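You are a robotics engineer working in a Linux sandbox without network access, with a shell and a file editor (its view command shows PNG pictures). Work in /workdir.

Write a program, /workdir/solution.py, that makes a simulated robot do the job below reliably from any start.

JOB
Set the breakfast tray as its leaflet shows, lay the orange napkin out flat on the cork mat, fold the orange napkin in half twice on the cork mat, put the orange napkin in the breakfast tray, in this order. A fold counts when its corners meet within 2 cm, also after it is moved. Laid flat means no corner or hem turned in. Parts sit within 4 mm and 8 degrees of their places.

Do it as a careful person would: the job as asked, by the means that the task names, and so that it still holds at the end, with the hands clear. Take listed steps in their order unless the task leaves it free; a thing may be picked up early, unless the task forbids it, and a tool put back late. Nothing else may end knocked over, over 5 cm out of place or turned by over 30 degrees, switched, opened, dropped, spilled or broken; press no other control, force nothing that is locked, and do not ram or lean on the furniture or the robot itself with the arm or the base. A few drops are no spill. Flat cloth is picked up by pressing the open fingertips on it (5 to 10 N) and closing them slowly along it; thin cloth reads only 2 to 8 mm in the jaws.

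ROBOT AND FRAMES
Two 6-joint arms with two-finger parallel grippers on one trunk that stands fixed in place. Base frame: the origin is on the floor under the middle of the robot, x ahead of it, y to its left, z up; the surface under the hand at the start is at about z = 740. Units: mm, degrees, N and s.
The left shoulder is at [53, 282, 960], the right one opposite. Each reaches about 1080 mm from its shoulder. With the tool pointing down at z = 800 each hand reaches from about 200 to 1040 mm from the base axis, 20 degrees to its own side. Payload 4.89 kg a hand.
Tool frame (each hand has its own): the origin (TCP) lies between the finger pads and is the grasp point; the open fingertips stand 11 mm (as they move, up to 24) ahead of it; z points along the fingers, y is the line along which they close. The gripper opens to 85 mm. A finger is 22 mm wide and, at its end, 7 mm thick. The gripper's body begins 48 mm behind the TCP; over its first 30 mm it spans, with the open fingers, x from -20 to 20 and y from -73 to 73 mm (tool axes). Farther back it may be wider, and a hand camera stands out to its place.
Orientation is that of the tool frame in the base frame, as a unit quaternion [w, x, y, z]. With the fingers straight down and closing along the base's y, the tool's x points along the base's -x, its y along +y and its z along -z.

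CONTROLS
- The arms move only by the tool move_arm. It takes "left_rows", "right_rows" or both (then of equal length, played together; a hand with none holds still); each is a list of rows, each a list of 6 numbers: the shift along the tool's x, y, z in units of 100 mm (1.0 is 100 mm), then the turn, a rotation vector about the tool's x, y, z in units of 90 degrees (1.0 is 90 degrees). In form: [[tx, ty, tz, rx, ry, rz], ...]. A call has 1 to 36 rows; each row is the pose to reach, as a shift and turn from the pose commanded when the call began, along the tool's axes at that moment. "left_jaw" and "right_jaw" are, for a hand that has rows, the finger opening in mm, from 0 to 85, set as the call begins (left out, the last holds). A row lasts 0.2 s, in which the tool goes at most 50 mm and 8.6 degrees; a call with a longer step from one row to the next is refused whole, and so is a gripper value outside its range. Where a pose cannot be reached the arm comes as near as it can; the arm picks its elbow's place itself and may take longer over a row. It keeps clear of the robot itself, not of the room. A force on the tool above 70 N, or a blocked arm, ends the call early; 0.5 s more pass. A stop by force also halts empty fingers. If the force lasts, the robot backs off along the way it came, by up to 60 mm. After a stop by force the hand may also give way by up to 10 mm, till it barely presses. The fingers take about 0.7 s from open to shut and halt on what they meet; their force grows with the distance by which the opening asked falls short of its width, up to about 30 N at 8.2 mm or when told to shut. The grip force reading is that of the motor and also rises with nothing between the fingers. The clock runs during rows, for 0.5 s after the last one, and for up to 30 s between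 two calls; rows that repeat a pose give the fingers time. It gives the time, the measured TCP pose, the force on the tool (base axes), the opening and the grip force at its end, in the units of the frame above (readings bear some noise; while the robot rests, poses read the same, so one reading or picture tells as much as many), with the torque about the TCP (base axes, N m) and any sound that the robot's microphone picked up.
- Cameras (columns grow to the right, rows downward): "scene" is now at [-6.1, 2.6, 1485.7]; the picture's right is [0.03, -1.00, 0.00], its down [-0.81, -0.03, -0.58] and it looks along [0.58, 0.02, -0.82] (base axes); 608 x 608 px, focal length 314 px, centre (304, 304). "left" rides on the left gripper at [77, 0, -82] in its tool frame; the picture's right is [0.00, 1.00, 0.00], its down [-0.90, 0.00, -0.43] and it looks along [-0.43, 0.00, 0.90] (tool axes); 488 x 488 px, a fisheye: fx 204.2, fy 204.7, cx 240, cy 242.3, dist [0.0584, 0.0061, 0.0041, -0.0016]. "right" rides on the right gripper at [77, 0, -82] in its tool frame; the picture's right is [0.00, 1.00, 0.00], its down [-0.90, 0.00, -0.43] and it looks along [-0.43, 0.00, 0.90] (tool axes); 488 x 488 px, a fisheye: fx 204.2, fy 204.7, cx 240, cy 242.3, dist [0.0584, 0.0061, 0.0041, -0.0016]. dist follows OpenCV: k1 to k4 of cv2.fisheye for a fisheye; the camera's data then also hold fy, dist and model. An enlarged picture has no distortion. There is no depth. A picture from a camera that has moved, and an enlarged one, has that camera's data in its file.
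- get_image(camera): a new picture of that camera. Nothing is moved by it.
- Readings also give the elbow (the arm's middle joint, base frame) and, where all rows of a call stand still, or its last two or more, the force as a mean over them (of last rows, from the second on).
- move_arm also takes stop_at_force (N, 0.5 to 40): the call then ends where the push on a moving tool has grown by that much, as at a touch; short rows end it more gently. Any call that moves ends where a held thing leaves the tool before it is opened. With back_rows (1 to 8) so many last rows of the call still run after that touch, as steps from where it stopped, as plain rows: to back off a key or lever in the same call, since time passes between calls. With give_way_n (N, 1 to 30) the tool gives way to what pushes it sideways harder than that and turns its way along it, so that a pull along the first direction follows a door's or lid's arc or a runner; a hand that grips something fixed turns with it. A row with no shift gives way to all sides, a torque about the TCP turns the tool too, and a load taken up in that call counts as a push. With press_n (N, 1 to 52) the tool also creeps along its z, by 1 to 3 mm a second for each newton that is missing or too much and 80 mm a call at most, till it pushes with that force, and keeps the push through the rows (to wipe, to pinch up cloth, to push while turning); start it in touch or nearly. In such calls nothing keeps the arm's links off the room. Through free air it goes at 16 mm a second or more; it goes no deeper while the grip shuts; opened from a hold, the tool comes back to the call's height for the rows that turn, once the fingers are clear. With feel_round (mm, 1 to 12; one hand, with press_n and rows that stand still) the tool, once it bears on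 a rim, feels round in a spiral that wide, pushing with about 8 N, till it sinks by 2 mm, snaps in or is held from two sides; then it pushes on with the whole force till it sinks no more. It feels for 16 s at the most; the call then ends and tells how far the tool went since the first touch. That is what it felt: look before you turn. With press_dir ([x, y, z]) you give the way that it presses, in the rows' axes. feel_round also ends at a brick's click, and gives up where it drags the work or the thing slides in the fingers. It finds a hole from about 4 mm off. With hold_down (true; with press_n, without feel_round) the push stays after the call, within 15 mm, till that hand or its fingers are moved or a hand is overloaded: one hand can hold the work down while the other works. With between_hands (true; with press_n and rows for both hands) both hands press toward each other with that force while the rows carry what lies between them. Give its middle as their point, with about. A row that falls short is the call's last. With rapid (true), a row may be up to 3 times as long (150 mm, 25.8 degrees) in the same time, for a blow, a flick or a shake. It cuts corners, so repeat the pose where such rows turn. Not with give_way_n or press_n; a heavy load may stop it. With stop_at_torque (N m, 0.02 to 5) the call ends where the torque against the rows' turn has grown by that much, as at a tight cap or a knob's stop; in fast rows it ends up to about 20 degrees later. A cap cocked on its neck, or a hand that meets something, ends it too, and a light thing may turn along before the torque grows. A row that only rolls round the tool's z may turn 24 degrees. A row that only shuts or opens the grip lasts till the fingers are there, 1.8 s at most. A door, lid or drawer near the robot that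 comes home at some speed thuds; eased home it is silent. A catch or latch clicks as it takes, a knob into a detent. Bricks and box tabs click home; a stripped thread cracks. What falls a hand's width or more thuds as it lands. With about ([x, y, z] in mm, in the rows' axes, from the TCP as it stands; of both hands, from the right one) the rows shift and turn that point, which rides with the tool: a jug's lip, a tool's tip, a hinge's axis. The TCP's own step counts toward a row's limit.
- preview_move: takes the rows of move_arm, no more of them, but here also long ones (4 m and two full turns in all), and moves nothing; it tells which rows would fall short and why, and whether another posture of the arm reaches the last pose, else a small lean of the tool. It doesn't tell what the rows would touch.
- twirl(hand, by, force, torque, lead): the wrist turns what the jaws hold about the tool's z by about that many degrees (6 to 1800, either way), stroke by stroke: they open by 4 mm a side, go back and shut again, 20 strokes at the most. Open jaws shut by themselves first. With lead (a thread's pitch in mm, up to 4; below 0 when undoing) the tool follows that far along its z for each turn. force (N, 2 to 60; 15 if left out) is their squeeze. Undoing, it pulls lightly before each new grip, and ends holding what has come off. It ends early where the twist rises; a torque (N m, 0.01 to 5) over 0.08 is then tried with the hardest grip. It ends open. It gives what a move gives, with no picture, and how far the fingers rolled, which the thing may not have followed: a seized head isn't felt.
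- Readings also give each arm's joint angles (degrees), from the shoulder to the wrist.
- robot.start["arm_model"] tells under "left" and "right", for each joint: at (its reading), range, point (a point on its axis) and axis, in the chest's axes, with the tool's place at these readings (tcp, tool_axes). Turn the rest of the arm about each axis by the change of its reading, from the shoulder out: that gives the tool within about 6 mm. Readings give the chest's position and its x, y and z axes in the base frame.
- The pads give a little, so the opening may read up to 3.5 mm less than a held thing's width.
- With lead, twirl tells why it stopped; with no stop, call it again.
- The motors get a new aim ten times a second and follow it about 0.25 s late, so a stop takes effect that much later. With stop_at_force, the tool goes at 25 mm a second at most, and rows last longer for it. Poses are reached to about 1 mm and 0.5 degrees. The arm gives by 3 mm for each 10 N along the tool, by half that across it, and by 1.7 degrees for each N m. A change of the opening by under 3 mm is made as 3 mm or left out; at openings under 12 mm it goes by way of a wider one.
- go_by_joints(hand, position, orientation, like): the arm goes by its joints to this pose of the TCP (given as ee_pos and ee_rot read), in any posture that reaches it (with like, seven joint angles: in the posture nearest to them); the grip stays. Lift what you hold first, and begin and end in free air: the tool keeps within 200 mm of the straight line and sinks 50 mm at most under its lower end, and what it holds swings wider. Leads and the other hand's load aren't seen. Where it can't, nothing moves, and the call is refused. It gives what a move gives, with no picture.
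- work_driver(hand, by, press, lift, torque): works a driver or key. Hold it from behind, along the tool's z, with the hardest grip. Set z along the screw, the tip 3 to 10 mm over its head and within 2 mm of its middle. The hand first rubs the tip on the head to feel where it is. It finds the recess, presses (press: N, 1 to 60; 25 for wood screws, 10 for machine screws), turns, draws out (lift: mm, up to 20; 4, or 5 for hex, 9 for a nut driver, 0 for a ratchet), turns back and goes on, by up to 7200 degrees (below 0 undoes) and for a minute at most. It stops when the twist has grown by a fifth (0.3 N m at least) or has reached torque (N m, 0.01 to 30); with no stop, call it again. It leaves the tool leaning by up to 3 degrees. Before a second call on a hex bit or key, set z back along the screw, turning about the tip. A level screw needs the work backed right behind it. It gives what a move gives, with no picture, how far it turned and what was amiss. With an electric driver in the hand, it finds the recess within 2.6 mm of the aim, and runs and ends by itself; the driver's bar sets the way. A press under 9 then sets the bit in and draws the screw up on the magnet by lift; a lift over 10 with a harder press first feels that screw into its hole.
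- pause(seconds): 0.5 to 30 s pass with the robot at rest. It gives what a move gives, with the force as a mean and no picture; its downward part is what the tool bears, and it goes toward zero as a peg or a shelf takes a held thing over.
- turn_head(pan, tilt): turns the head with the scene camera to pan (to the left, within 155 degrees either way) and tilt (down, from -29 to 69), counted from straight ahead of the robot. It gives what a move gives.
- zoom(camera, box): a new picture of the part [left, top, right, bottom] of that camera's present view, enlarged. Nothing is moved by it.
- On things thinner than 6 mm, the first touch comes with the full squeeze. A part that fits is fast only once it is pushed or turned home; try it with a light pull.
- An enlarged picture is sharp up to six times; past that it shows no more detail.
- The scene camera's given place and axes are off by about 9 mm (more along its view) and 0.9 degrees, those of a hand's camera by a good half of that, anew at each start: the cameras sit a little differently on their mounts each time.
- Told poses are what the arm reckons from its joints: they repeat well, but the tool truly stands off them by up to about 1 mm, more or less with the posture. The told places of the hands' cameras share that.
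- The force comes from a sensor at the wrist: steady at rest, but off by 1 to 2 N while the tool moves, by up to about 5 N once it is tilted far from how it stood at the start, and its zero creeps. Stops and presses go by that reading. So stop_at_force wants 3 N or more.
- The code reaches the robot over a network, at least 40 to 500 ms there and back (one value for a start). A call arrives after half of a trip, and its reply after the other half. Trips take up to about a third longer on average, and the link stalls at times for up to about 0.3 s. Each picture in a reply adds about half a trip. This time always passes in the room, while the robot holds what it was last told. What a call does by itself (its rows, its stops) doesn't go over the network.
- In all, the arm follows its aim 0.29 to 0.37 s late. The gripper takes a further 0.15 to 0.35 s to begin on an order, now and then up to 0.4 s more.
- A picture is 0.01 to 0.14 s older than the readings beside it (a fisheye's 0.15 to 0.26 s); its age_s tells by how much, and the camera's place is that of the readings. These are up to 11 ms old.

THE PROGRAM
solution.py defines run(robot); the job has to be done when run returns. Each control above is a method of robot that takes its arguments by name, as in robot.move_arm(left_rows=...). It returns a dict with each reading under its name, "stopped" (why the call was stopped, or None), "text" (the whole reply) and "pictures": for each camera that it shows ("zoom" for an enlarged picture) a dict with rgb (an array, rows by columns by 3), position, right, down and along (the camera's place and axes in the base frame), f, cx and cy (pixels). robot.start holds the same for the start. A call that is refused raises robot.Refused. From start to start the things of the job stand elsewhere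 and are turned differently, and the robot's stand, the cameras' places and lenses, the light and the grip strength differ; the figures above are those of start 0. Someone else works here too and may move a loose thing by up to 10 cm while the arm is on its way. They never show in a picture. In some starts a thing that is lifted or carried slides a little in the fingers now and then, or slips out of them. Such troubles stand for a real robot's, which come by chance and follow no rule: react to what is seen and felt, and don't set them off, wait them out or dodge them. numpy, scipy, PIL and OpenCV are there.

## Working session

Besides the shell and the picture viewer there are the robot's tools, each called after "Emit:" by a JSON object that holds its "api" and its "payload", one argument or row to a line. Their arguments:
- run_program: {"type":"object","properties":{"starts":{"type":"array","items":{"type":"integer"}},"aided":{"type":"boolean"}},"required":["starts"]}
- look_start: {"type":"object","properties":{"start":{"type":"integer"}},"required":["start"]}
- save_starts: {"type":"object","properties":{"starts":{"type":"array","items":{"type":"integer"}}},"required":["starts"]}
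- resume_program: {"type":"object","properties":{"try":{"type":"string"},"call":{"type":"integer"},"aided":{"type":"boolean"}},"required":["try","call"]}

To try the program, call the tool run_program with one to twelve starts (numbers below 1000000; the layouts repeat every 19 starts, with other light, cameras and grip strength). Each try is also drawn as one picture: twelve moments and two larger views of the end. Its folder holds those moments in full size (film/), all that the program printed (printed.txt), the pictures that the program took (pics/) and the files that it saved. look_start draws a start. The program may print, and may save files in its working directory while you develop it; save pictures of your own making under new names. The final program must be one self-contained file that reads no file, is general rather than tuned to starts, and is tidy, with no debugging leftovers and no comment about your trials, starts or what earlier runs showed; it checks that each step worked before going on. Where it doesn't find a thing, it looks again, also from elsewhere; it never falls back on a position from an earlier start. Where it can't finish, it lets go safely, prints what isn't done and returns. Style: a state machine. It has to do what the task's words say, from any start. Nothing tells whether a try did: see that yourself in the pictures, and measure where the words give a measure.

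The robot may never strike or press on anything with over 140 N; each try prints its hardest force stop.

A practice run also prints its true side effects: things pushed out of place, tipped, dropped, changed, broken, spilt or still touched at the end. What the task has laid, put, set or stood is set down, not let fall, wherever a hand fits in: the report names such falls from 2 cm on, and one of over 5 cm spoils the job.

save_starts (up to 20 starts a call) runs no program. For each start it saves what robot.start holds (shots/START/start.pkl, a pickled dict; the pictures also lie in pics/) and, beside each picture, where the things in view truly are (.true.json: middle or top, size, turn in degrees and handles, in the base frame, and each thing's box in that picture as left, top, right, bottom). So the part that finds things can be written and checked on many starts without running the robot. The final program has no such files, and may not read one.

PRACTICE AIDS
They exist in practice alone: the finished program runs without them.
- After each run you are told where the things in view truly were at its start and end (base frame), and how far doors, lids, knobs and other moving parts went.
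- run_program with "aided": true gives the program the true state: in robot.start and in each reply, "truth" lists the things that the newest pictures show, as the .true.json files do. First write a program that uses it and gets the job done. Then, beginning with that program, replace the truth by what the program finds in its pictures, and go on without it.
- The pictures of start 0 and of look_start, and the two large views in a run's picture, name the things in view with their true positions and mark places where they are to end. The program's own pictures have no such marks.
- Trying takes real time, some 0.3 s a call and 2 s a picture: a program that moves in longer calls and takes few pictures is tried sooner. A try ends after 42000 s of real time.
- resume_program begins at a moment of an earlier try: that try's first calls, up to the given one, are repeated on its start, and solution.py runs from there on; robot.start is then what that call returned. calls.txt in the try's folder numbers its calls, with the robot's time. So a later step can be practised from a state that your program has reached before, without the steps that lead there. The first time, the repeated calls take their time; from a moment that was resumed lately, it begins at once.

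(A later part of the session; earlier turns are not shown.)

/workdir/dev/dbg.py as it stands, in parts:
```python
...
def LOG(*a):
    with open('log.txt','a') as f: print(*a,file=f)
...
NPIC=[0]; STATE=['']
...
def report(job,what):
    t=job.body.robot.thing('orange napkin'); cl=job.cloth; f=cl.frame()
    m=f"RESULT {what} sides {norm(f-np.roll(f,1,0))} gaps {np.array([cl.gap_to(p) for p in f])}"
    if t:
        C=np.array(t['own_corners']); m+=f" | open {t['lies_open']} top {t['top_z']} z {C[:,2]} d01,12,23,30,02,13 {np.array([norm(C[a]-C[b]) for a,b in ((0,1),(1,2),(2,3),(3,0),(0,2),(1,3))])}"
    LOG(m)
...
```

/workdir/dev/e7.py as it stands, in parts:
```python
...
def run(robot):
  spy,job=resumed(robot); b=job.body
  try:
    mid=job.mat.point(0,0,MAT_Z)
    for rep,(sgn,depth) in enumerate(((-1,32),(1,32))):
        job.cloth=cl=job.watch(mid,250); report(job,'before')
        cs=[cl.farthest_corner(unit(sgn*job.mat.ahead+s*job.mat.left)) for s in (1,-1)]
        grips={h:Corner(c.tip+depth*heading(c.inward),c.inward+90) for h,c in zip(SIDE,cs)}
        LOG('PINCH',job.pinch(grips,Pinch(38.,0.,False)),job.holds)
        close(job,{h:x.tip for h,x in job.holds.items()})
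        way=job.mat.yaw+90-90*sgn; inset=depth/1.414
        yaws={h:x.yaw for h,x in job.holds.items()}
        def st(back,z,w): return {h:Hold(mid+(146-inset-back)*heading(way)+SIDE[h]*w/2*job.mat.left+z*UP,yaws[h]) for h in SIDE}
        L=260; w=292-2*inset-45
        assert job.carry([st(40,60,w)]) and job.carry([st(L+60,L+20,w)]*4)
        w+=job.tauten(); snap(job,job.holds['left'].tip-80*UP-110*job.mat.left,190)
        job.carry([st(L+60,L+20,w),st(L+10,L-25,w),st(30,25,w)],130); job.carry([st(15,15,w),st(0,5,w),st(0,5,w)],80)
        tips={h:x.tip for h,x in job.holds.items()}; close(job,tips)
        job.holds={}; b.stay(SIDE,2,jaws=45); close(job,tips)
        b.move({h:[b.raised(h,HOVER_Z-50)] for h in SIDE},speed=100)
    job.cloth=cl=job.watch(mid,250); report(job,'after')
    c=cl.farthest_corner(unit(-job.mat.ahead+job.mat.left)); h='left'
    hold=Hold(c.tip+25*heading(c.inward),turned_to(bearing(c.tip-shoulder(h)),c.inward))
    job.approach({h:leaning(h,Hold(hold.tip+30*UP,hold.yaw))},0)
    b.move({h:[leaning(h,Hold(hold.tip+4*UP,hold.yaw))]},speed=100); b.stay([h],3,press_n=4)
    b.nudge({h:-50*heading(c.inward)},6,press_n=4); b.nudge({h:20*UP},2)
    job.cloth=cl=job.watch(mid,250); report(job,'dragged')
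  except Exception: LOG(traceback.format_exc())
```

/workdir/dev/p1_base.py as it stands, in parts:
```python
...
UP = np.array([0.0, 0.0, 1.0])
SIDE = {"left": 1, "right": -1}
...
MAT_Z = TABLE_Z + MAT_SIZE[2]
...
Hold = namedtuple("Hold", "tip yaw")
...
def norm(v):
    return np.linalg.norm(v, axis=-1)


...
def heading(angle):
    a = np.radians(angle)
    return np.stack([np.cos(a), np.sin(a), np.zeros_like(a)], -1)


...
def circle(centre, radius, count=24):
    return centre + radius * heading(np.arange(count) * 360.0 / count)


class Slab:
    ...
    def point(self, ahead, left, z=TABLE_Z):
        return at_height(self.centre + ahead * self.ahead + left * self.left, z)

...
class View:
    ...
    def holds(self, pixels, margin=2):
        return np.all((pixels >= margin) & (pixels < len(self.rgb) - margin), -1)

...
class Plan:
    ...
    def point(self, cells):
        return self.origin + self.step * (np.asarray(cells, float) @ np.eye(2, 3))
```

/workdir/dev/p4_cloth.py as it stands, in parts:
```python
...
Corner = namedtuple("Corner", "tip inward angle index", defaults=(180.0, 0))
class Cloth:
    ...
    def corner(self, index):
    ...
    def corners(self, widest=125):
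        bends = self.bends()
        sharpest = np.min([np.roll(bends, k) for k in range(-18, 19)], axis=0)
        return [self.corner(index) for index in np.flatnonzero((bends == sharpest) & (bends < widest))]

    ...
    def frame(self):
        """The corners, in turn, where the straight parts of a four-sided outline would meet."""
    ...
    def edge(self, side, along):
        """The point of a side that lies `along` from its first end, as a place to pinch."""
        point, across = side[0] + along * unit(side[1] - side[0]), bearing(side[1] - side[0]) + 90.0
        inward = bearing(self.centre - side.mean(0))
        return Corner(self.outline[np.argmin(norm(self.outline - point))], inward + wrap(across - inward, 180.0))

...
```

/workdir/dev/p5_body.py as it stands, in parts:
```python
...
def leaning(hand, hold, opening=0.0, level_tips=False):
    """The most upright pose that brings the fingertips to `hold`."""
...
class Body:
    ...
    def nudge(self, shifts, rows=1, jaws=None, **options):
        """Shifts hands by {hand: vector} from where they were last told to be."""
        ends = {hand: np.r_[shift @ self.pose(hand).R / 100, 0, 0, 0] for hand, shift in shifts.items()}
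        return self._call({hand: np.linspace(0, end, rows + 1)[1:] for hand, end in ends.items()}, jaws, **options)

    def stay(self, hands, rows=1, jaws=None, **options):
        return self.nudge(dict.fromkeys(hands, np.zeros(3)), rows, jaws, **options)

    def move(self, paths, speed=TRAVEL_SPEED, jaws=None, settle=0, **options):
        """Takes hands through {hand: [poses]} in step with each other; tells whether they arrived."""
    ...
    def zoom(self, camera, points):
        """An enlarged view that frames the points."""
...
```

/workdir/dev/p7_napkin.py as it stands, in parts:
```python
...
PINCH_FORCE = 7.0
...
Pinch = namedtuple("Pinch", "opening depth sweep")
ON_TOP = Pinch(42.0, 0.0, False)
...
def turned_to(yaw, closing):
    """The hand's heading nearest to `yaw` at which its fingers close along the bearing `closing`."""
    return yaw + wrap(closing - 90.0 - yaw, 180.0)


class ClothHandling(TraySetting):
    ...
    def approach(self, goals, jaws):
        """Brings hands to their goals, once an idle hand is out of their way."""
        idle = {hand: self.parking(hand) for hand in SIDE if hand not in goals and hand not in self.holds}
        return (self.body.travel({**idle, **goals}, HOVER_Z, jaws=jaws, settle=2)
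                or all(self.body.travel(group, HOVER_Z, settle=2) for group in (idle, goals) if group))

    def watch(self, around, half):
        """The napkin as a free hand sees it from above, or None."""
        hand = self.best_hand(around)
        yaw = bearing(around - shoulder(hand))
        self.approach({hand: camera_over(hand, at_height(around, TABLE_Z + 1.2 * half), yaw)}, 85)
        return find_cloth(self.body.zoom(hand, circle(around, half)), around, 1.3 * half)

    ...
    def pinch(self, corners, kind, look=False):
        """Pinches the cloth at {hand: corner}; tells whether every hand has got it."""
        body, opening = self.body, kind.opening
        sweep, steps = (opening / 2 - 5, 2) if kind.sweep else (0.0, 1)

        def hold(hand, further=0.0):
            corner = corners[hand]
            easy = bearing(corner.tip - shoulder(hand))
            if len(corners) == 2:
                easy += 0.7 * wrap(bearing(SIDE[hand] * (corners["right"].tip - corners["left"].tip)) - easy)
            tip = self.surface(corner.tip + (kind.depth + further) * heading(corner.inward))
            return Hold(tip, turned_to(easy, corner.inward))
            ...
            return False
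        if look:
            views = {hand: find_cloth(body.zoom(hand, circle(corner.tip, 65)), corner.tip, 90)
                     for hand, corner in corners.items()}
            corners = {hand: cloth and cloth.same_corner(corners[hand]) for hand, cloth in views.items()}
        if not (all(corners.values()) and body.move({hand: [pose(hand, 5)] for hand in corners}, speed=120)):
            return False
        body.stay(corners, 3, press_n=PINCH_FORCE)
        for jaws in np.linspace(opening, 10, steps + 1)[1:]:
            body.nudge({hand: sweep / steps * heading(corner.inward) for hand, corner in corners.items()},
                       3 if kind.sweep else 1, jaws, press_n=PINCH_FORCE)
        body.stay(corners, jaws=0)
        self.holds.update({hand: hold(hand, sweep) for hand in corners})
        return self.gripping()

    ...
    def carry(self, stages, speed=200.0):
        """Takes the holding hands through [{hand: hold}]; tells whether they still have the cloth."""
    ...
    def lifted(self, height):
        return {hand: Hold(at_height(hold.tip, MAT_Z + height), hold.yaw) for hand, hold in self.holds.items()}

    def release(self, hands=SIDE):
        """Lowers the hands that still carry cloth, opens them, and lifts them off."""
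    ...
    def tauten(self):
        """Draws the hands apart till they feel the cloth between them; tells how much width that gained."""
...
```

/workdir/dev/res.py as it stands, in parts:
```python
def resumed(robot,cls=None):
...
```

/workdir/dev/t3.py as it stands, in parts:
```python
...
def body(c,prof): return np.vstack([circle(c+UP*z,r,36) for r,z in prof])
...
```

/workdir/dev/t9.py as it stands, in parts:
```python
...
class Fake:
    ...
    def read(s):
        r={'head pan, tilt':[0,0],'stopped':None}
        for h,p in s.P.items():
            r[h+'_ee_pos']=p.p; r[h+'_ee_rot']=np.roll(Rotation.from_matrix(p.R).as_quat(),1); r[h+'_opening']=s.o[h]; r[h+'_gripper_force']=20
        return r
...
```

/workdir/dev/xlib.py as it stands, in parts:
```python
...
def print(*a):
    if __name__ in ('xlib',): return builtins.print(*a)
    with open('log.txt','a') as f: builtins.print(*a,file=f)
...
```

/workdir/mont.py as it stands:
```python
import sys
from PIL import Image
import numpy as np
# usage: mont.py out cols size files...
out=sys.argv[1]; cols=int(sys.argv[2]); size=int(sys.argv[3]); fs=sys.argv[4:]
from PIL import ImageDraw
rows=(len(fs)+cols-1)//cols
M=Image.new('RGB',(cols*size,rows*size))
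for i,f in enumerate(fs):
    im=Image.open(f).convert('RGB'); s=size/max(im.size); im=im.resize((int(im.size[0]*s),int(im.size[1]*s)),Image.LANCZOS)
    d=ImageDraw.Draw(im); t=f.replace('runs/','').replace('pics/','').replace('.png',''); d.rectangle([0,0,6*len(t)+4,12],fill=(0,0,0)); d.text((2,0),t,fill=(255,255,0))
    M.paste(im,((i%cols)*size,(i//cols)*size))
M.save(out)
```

View /workdir/pics/m.png

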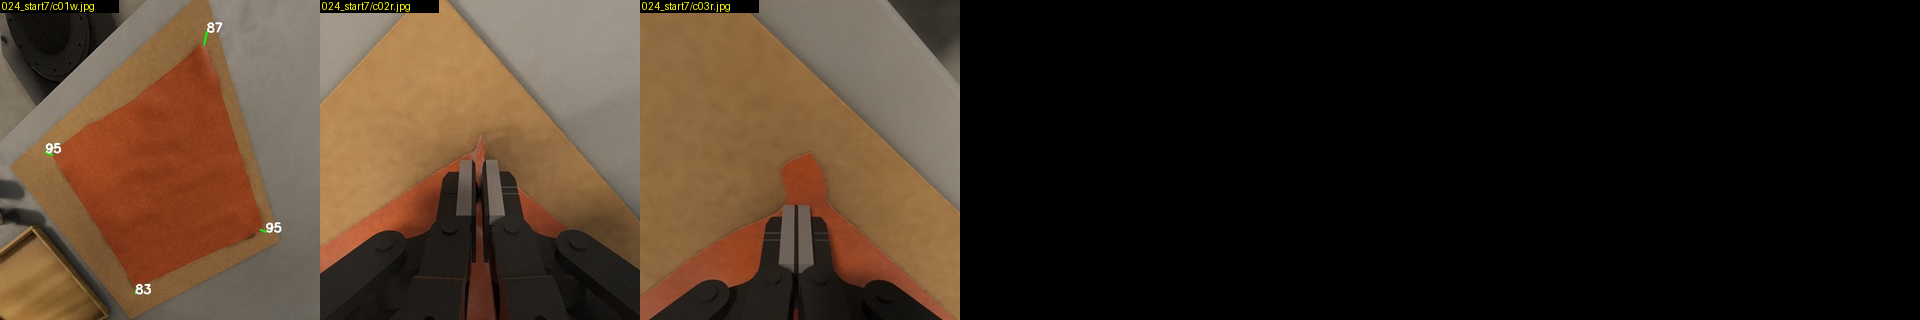

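```bash
cd /workdir; python3 - <<'E'
s=open('dev/p7_napkin.py').read()
s=s.replace('''        for jaws in np.linspace(opening, 10, steps + 1)[1:]:
            body.nudge({hand: sweep / steps * heading(corner.inward) for hand, corner in corners.items()},
                       3 if kind.sweep else 1, jaws, press_n=PINCH_FORCE)
        body.stay(corners, jaws=0)
''','''        for jaws in np.linspace(opening, 0, steps + 1)[1:]:
            body.nudge({hand: sweep / steps * heading(corner.inward) for hand, corner in corners.items()},
                       3, jaws, press_n=PINCH_FORCE)
''').replace("sweep, steps = (opening / 2 - 5, 2) if","sweep, steps = (opening / 2, 3) if")
open('dev/p7_napkin.py','w').write(s)
s=open('dev/e7.py').read()
s=s.replace("((-1,32),(1,32))","((-1,40),(1,40))").replace("Pinch(38.","Pinch(50.").replace("inset-45","inset-55")
open('dev/e7.py','w').write(s)
E
./rs 022_start7 e7.py
```

```text
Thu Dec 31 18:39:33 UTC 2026
```

Emit:
{"api": "resume_program", "payload": {
  "try": "runs/022_start7",
  "call": 73,
  "aided": true
}}

```text
start 7: the program ran to its end; ended at 238 s after 27 calls; force stops 0; side effects: none; picture: runs/025_start7/film.png
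truly, at the start (base frame, mm): egg cup middle [556.0, -425.0, 763.0], turned -90.0 degrees; boiled egg middle [548.0, -316.0, 767.0], turned 102.0 degrees; salt pot middle [523.0, -228.0, 768.0], turned -170.0 degrees; pepper pot middle [577.0, -231.0, 768.0], turned 34.0 degrees; little jam jar middle [612.0, -629.0, 762.0], turned -178.0 degrees; orange napkin middle [715.0, 349.0, 760.0], its own corners [[705.0, 367.0, 741.0], [676.0, 255.0, 743.0], [681.0, 328.0, 787.0], [772.0, 451.0, 741.0]], 22% lying open; cork mat top [713.0, 25.0, 743.0], turned -90.0 degrees; breakfast tray top [738.0, -320.0, 746.0], turned -90.0 degrees; egg ring middle [556.0, -502.0, 746.0], turned -90.0 degrees; breakfast tray middle [738.0, -360.0, 752.0], turned -90.0 degrees
truly, at the end (base frame, mm): egg cup middle [556.0, -425.0, 763.0], turned -90.0 degrees; boiled egg middle [548.0, -316.0, 767.0], turned 102.0 degrees; salt pot middle [523.0, -228.0, 768.0], turned -170.0 degrees; pepper pot middle [577.0, -231.0, 768.0], turned 34.0 degrees; little jam jar middle [612.0, -629.0, 762.0], turned -178.0 degrees; orange napkin middle [765.0, 144.0, 756.0], its own corners [[560.0, 164.0, 747.0], [815.0, 241.0, 750.0], [924.0, 182.0, 741.0], [761.0, 88.0, 744.0]], 36% lying open; cork mat top [713.0, 25.0, 743.0], turned -90.0 degrees; breakfast tray top [738.0, -320.0, 746.0], turned -90.0 degrees
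```

```bash
cd /workdir; ./lg 025_start7 | cut -c1-200 | grep "RESULT\|TAUT\|jaw=0\|Error\|TEXT"; python3 mont.py pics/m.png 6 320 runs/025_start7/c*.jpg
```

```text
RESULT before sides [292. 299.4 290.8 286] gaps [1.9 6.9 0.5 5] | open 0.97 top 757.0 z [744. 754. 749. 744.] d01,12,23,30,02,13 [290.5 283.8 287.4 282.6 400.7 408]
 [7 201.5s] press_n=7.0 l=3 l_jaw=0.0 r=3 r_jaw=0.0 | l [597,167,768] o2.3 g7.2 | r [581,-58,768] o1.7 g4.1 
 TEXT stopped in row 23 (right hand): the held thing left the tool; the commanded pose is now the measured one
 -> TAUT gain 67 span 247 [-0,-0,-0] [0,0,0]
RESULT before sides [1008.9 902.7 193.9 75] gaps [723.3 7.4 0.5 19. ] | open 0.36 top 793.0 z [747. 750. 741. 744.] d01,12,23,30,02,13 [266.4 124.3 188.2 214.9 364.5 162]
 TEXT right hand out of reach,approached as far as the arm can: row 20 (row 20: the arm would meet the other arm; short by 4.0 mm and 0.0 degrees)
 TEXT right hand out of reach,approached as far as the arm can: row 2 (row 2: the arm would meet the other arm; short by 24.0 mm and 1.0 degrees)
KeyError: 'left'
```

View /workdir/pics/m.png

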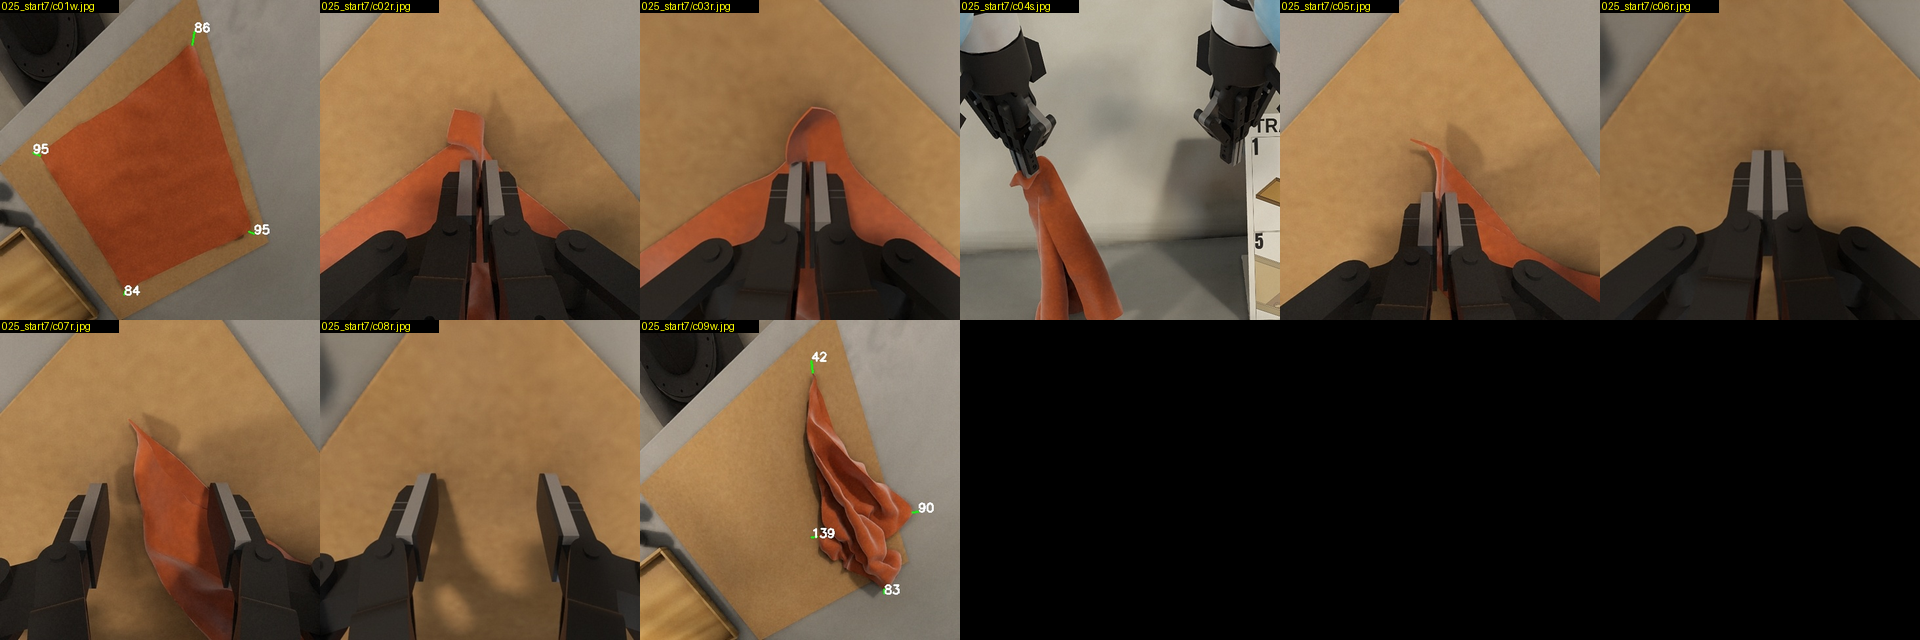

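```bash
cd /workdir
cat > /tmp/f.py <<'E'
import glob,re,sys,numpy as np
np.set_printoptions(precision=0,suppress=True)
def ch(C): 
    C=np.array(C,float); a=C[2]-C[0]; b=C[3]-C[1]; return int(np.sign(a[0]*b[1]-a[1]*b[0]))
for d in sorted(glob.glob('runs/%s_*'%sys.argv[1]),key=lambda d:int(re.findall(r'start(\d+)',d)[0])):
    L=open(d+'/log.txt').read().split('\n'); C=None; st=''; held={}; 
    def nxt(i):
        for l in L[i+1:]:
            if l.startswith('     nap'): return np.array(eval(l[9:l.rindex(']')+1]))
        return C
    for i,l in enumerate(L):
        if l.startswith('STATE'): st=l[6:]
        if l.startswith('     nap'): C=np.array(eval(l[9:l.rindex(']')+1]))
        P={h:np.array(eval(p)) for h,p in re.findall(r'\| ([lr]) (\[[^\]]*\])',l)}
        if 'jaw=0.0' in l and 'press' in l:
            N=nxt(i)
            for h,p in P.items():
                k=int(np.argmin(np.linalg.norm(N[:,:2]-p[:2],axis=1))); held[h]=(k,ch(C),N[k,2]-(p[2]-24))
        if 'l_rows=1 ' in l and 'r_rows=1 ' in l and 'jaw=52' in l:
            N=nxt(i); j=[j for j in range(i,len(L)) if L[j].startswith('STATE')]
            E=nxt(j[0]) if j else np.array(eval((m:=[l for l in L if l.startswith('     nap')][-1])[9:m.rindex(']')+1]))
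            o=''
            for h,(k,c0,up) in held.items():
                o+=f" {h}: c{k} {'same' if c0==ch(E) else 'FLIP'} up{up:.0f} z{N[k,2]-744}->{E[k,2]-744} diag{np.linalg.norm((E[k]-E[(k+2)%4])[:2]):.0f} |"
            print(d[9:],st[5:],o,'moved',(E-N)[[k for k in range(4) if k not in [v[0] for v in held.values()]],:2].mean(0))
E
python3 /tmp/f.py 022
```

```text
start0 edge  l: c3 same up-1 z8->0 diag372 | r: c0 same up-2 z5->1 diag382 | moved [22. 12.]
start1 edge  l: c1 FLIP up6 z15->18 diag397 | r: c2 same up11 z10->5 diag396 | moved [20. 18.]
start1 hem  l: c0 FLIP up12 z24->7 diag404 | r: c3 FLIP up0 z1->20 diag385 | moved [4. 2.]
start1 hem  l: c1 FLIP up-0 z14->8 diag350 | r: c2 FLIP up0 z2->12 diag397 | moved [18. -2.]
start3 edge  l: c0 same up-1 z1->16 diag353 | r: c3 same up-1 z2->2 diag323 | moved [50. 28.]
start3 hem  l: c3 same up-1 z0->0 diag365 | r: c2 same up-2 z0->0 diag397 | moved [7. 4.]
start3 hem  l: c0 FLIP up13 z17->0 diag395 | r: c1 FLIP up4 z15->11 diag357 | moved [22. 15.]
start4 edge  l: c1 FLIP up-2 z0->1 diag381 | r: c2 FLIP up-1 z2->18 diag377 | moved [-12.  18.]
start4 hem  l: c0 FLIP up1 z21->0 diag406 | r: c3 FLIP up7 z15->7 diag404 | moved [-12. -14.]
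start4 hem  l: c0 same up2 z0->-3 diag401 | r: c3 same up14 z9->0 diag378 | moved [-36.  -2.]
start5 edge  l: c3 same up4 z19->17 diag403 | r: c0 same up-0 z1->2 diag404 | moved [0. 0.]
start7 edge  l: c1 same up4 z16->10 diag408 | r: c2 same up8 z19->5 diag401 | moved [10.  8.]
start7 hem  l: c0 FLIP up0 z9->9 diag403 | r: c3 FLIP up-3 z6->0 diag403 | moved [ 26. -26.]
start10 edge  l: c1 same up-1 z-1->0 diag375 | r: c2 FLIP up-2 z1->0 diag389 | moved [-14.  21.]
start10 hem  l: c0 FLIP up1 z19->10 diag398 | r: c3 FLIP up3 z8->14 diag365 | moved [-16.  12.]
start10 hem  l: c1 FLIP up28 z11->9 diag399 | r: c2 FLIP up2 z13->5 diag406 | moved [0. 0.]
start11 edge  l: c1 FLIP up7 z7->6 diag366 | r: c2 FLIP up3 z28->2 diag247 | moved [48. -6.]
start15 edge  l: c1 FLIP up24 z21->11 diag346 | r: c0 FLIP up26 z14->-1 diag206 | moved [-28.  14.]
start15 edge  l: c2 FLIP up13 z0->0 diag407 | r: c1 same up-0 z-1->-1 diag371 | moved [-14. -14.]
start17 edge  l: c2 same up11 z17->4 diag415 | r: c1 same up-2 z-1->-1 diag365 | moved [ 18. -15.]
```

```bash
cd /workdir; python3 mont.py pics/m.png 8 250 runs/022_start0/c0[3-7]*.jpg runs/022_start0/c10w.jpg runs/022_start3/c0[56]*.jpg runs/022_start11/c0[3-7]*.jpg runs/022_start11/c10w.jpg  runs/022_start3/c07*.jpg runs/022_start3/c10w.jpg runs/022_start15/c0[3-7]*.jpg runs/022_start15/c10w.jpg runs/022_start7/c0[56]*.jpg runs/022_start2/c0[3-9]*.jpg runs/022_start2/c1[01]w.jpg runs/022_start14/c0[3-9]*.jpg runs/022_start14/c10w.jpg
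```

```text
Traceback (most recent call last):
  File "/workdir/mont.py", line 10, in <module>
    im=Image.open(f).convert('RGB'); s=size/max(im.size); im=im.resize((int(im.size[0]*s),int(im.size[1]*s)),Image.LANCZOS)
       ~~~~~~~~~~^^^
FileNotFoundError: [Errno 2] No such file or directory: 'runs/022_start0/c10w.jpg'
```

View /workdir/pics/m.png

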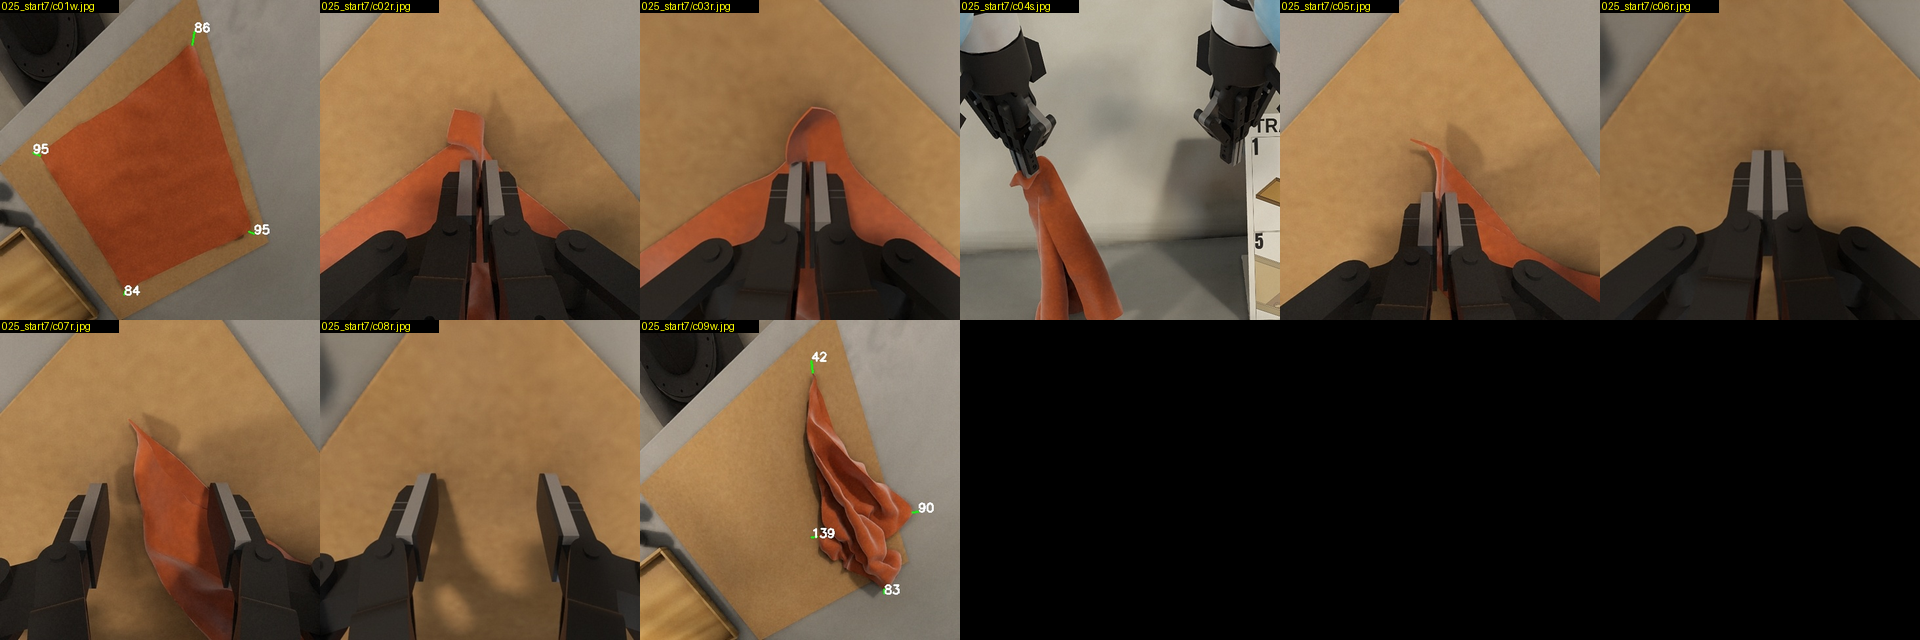

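```bash
cd /workdir; python3 mont.py pics/m.png 8 250 runs/022_start0/c0[3-8]*.jpg runs/022_start3/c0[56]*.jpg runs/022_start11/c0[3-7]*.jpg runs/022_start11/c10w.jpg  runs/022_start3/c07*.jpg runs/022_start3/c10w.jpg runs/022_start15/c0[3-7]*.jpg runs/022_start15/c10w.jpg runs/022_start7/c0[56]*.jpg runs/022_start2/c0[3-9]*.jpg runs/022_start2/c11w.jpg runs/022_start14/c0[3-9]*.jpg runs/022_start14/c10w.jpg; ./lg 022_start0 | grep -B6 "reach" | cut -c1-200
```

```text
 [58 143.9s] r=13 r_jaw=85.0 | r [789,68,967] o85.3 g0.1 
 nap [[798,196,768],[634,250,745],[654,-3,748],[709,-67,745]] 0.63 768.0
 -> cloth 6 area 0.556 [([708,-68],90),([803,209],103),([679,253],110)]
 [60 149.6s] r=18 r_jaw=42.0 | r [752,149,877] o42.4 g0.0 
 -> cloth 7 area 0.058 
 [62 154.3s] r=21 | r [748,183,799] o42.4 g0.0 
 TEXT right hand out of reach,approached as far as the arm can: row 16 (row 16: the arm would meet the other arm; short by 4.0 mm and 5.0 degrees)
```

View /workdir/pics/m.png

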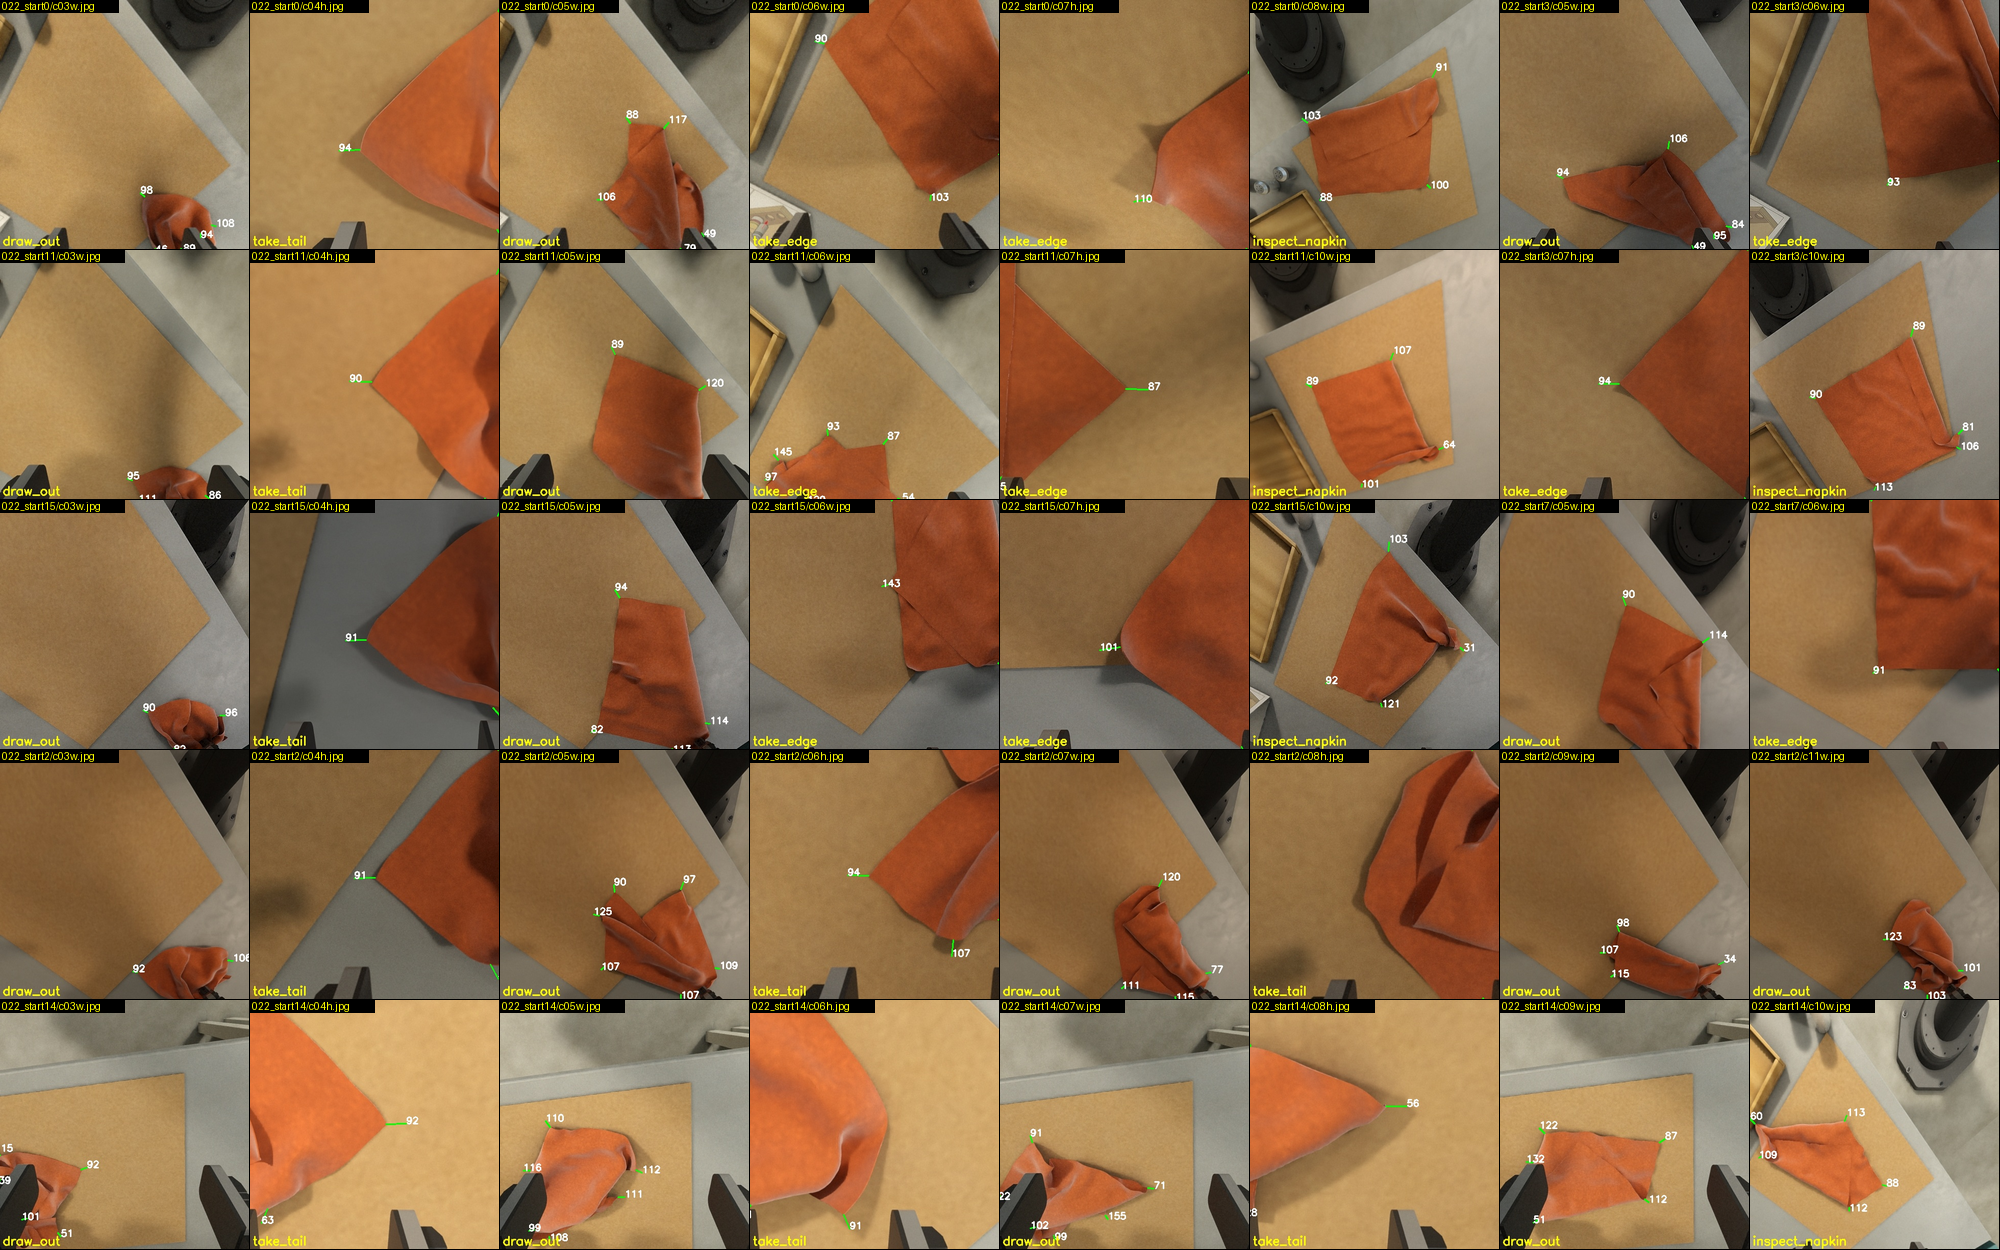

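```bash
cd /workdir; cat > dev/e7.py <<'E'
def close(job,tips):
    for h in tips:
        v=job.body.zoom(h,circle(tips[h],90)); NPIC[0]+=1; cv2.imwrite('c%02dr.jpg'%NPIC[0],v.rgb[...,::-1])
def run(robot):
  spy,job=resumed(robot); b=job.body
  try:
    mid=job.mat.point(0,0,MAT_Z)
    for rep,(sgn,s) in enumerate(((-1,60),(1,75))):
        job.cloth=cl=job.watch(mid,250); report(job,'before')
        F=cl.frame(); way=job.mat.yaw+90-90*sgn; u=heading(way)
        def cor(a,l): return max(F,key=lambda p:p@(a*u+l*job.mat.left))
        es={h:cl.edge(np.array([cor(1,SIDE[h]),cor(-1,SIDE[h])]),s) for h in SIDE}
        grips={h:Corner(e.tip+9*heading(e.inward),e.inward+90) for h,e in es.items()}
        LOG('PINCH',job.pinch(grips,ON_TOP),job.holds)
        yaws={h:turned_to(x.yaw,way) for h,x in job.holds.items()}
        f=s-18
        def st(x,z,w): return {h:Hold(mid+x*u+SIDE[h]*w/2*job.mat.left+z*UP,yaws[h]) for h in SIDE}
        L=292-s-16; w=norm(grips['left'].tip-grips['right'].tip)-6
        end=-146-10+L-0.4*(f+10)
        assert job.carry([job.lifted(0.7*L)]) and job.carry([st(end-L-50,L+20,w)]*4)
        w+=job.tauten()
        assert job.carry([st(end-L-50,L+20,w),st(end-L-5,L-25,w),st(end-30,f+10,w),st(end,f+10,w)],130)
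        close(job,{'left':job.holds['left'].tip-30*UP})
        job.carry([st(end,f-8,w),st(end-0.7*f,12,w),st(end-0.8*f,6,w)],60)
        close(job,{'left':job.holds['left'].tip})
        job.release()
        job.cloth=cl=job.watch(mid,250); report(job,'pleated'); F=cl.frame()
        es={h:cl.edge(np.array([cor(1,SIDE[h]),cor(1,-SIDE[h])]),35) for h in SIDE}
        hs={h:Hold(e.tip+14*heading(e.inward),turned_to(yaws[h],e.inward)) for h,e in es.items()}
        job.approach({h:leaning(h,Hold(x.tip+35*UP,x.yaw)) for h,x in hs.items()},0)
        b.move({h:[leaning(h,Hold(x.tip+4*UP,x.yaw))] for h,x in hs.items()},speed=100); b.stay(SIDE,3,press_n=4)
        w=norm(hs['left'].tip-hs['right'].tip)+4
        b.nudge({h:x.tip-hs[h].tip for h,x in st(146-14,0,w).items()},10,press_n=4); b.nudge({h:20*UP for h in SIDE},2)
    job.cloth=cl=job.watch(mid,250); report(job,'after')
  except Exception: LOG(traceback.format_exc())
E
./rs 022_start7 e7.py
```

```text
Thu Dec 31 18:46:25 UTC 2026
```

Emit:
{"api": "resume_program", "payload": {
  "try": "runs/022_start7",
  "call": 73,
  "aided": true
}}

```text
start 7: the program ran to its end; ended at 306 s after 47 calls; force stops 0; side effects: none; picture: runs/026_start7/film.png
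truly, at the start (base frame, mm): egg cup middle [556.0, -425.0, 763.0], turned -90.0 degrees; boiled egg middle [548.0, -316.0, 767.0], turned 102.0 degrees; salt pot middle [523.0, -228.0, 768.0], turned -170.0 degrees; pepper pot middle [577.0, -231.0, 768.0], turned 34.0 degrees; little jam jar middle [612.0, -629.0, 762.0], turned -178.0 degrees; orange napkin middle [715.0, 349.0, 760.0], its own corners [[705.0, 367.0, 741.0], [676.0, 255.0, 743.0], [681.0, 328.0, 787.0], [772.0, 451.0, 741.0]], 22% lying open; cork mat top [713.0, 25.0, 743.0], turned -90.0 degrees; breakfast tray top [738.0, -320.0, 746.0], turned -90.0 degrees; egg ring middle [556.0, -502.0, 746.0], turned -90.0 degrees; breakfast tray middle [738.0, -360.0, 752.0], turned -90.0 degrees
truly, at the end (base frame, mm): egg cup middle [556.0, -425.0, 763.0], turned -90.0 degrees; boiled egg middle [548.0, -316.0, 767.0], turned 102.0 degrees; salt pot middle [523.0, -228.0, 768.0], turned -170.0 degrees; pepper pot middle [577.0, -231.0, 768.0], turned 34.0 degrees; little jam jar middle [612.0, -629.0, 762.0], turned -178.0 degrees; orange napkin middle [717.0, 20.0, 745.0], its own corners [[568.0, 153.0, 744.0], [857.0, 165.0, 744.0], [844.0, -122.0, 744.0], [579.0, -132.0, 744.0]], 94% lying open; cork mat top [713.0, 25.0, 743.0], turned -90.0 degrees; breakfast tray top [738.0, -320.0, 746.0], turned -90.0 degrees; egg ring middle [556.0, -502.0, 746.0], turned -90.0 degrees
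```

```bash
cd /workdir; ./lg 026_start7 | cut -c1-200 | grep "RESULT\|TAUT\|jaw=0\|Error\|TEXT"; python3 mont.py pics/m.png 5 380 runs/026_start7/c*.jpg
```

```text
RESULT before sides [292.3 299.4 290.6 286] gaps [2. 6.4 0.3 6] | open 0.97 top 758.0 z [744. 754. 749. 744.] d01,12,23,30,02,13 [290.5 283.8 287.4 282.6 400.7 408]
 [7 202.1s] press_n=7.0 l=3 l_jaw=0.0 r=3 r_jaw=0.0 | l [634,187,768] o2.3 g2.9 | r [605,-82,768] o2.1 g26.4 
 TEXT stopped in row 8 (left hand): the force on the tool changed by as much as was asked; the commanded pose now lies on the row's line,as far along as the tool got
 -> TAUT gain 11 span 277 [0,-2,-0] [1,2,0]
RESULT pleated sides [198.4 300.8 209.8 294] gaps [1.3 5.9 4.6 0] | open 0.68 top 769.0 z [751. 755. 748. 744.] d01,12,23,30,02,13 [185.5 285.3 202.2 263.2 319.8 350]
 [19 233.4s] l=23 l_jaw=0.0 r=23 r_jaw=0.0 | l [674,138,801] o0.0 g19.3 | r [685,-85,800] o0.0 g20.5 
RESULT before sides [277. 297.6 262.7 294] gaps [0.8 5.3 4.1 3] | open 0.89 top 758.0 z [748. 755. 748. 744.] d01,12,23,30,02,13 [235.7 284.9 282.5 266.5 355.7 397]
 [29 261.8s] press_n=7.0 l=3 l_jaw=0.0 r=3 r_jaw=0.0 | l [757,174,768] o2.1 g25.8 | r [775,-103,768] o4.4 g2.6 
 TEXT stopped in row 10 (left hand): the force on the tool changed by as much as was asked; the commanded pose now lies on the row's line,as far along as the tool got
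 -> TAUT gain 17 span 289 [-0,-2,-0] [-0,2,-0]
RESULT pleated sides [183.8 302.6 194.2 293] gaps [2.6 6.5 7.6 2] | open 0.65 top 767.0 z [744. 744. 744. 744.] d01,12,23,30,02,13 [196. 282.9 181. 282.1 334.8 344]
 [41 293.4s] l=21 l_jaw=0.0 r=21 r_jaw=0.0 | l [732,145,801] o0.0 g20.2 | r [719,-85,805] o0.0 g19.6 
RESULT after sides [279.6 300. 282.4 294. ] gaps [1. 1.5 8.5 1] | open 0.94 top 758.0 z [744. 744. 744. 744.] d01,12,23,30,02,13 [289.2 287.3 265.2 285.2 389.6 406]
```

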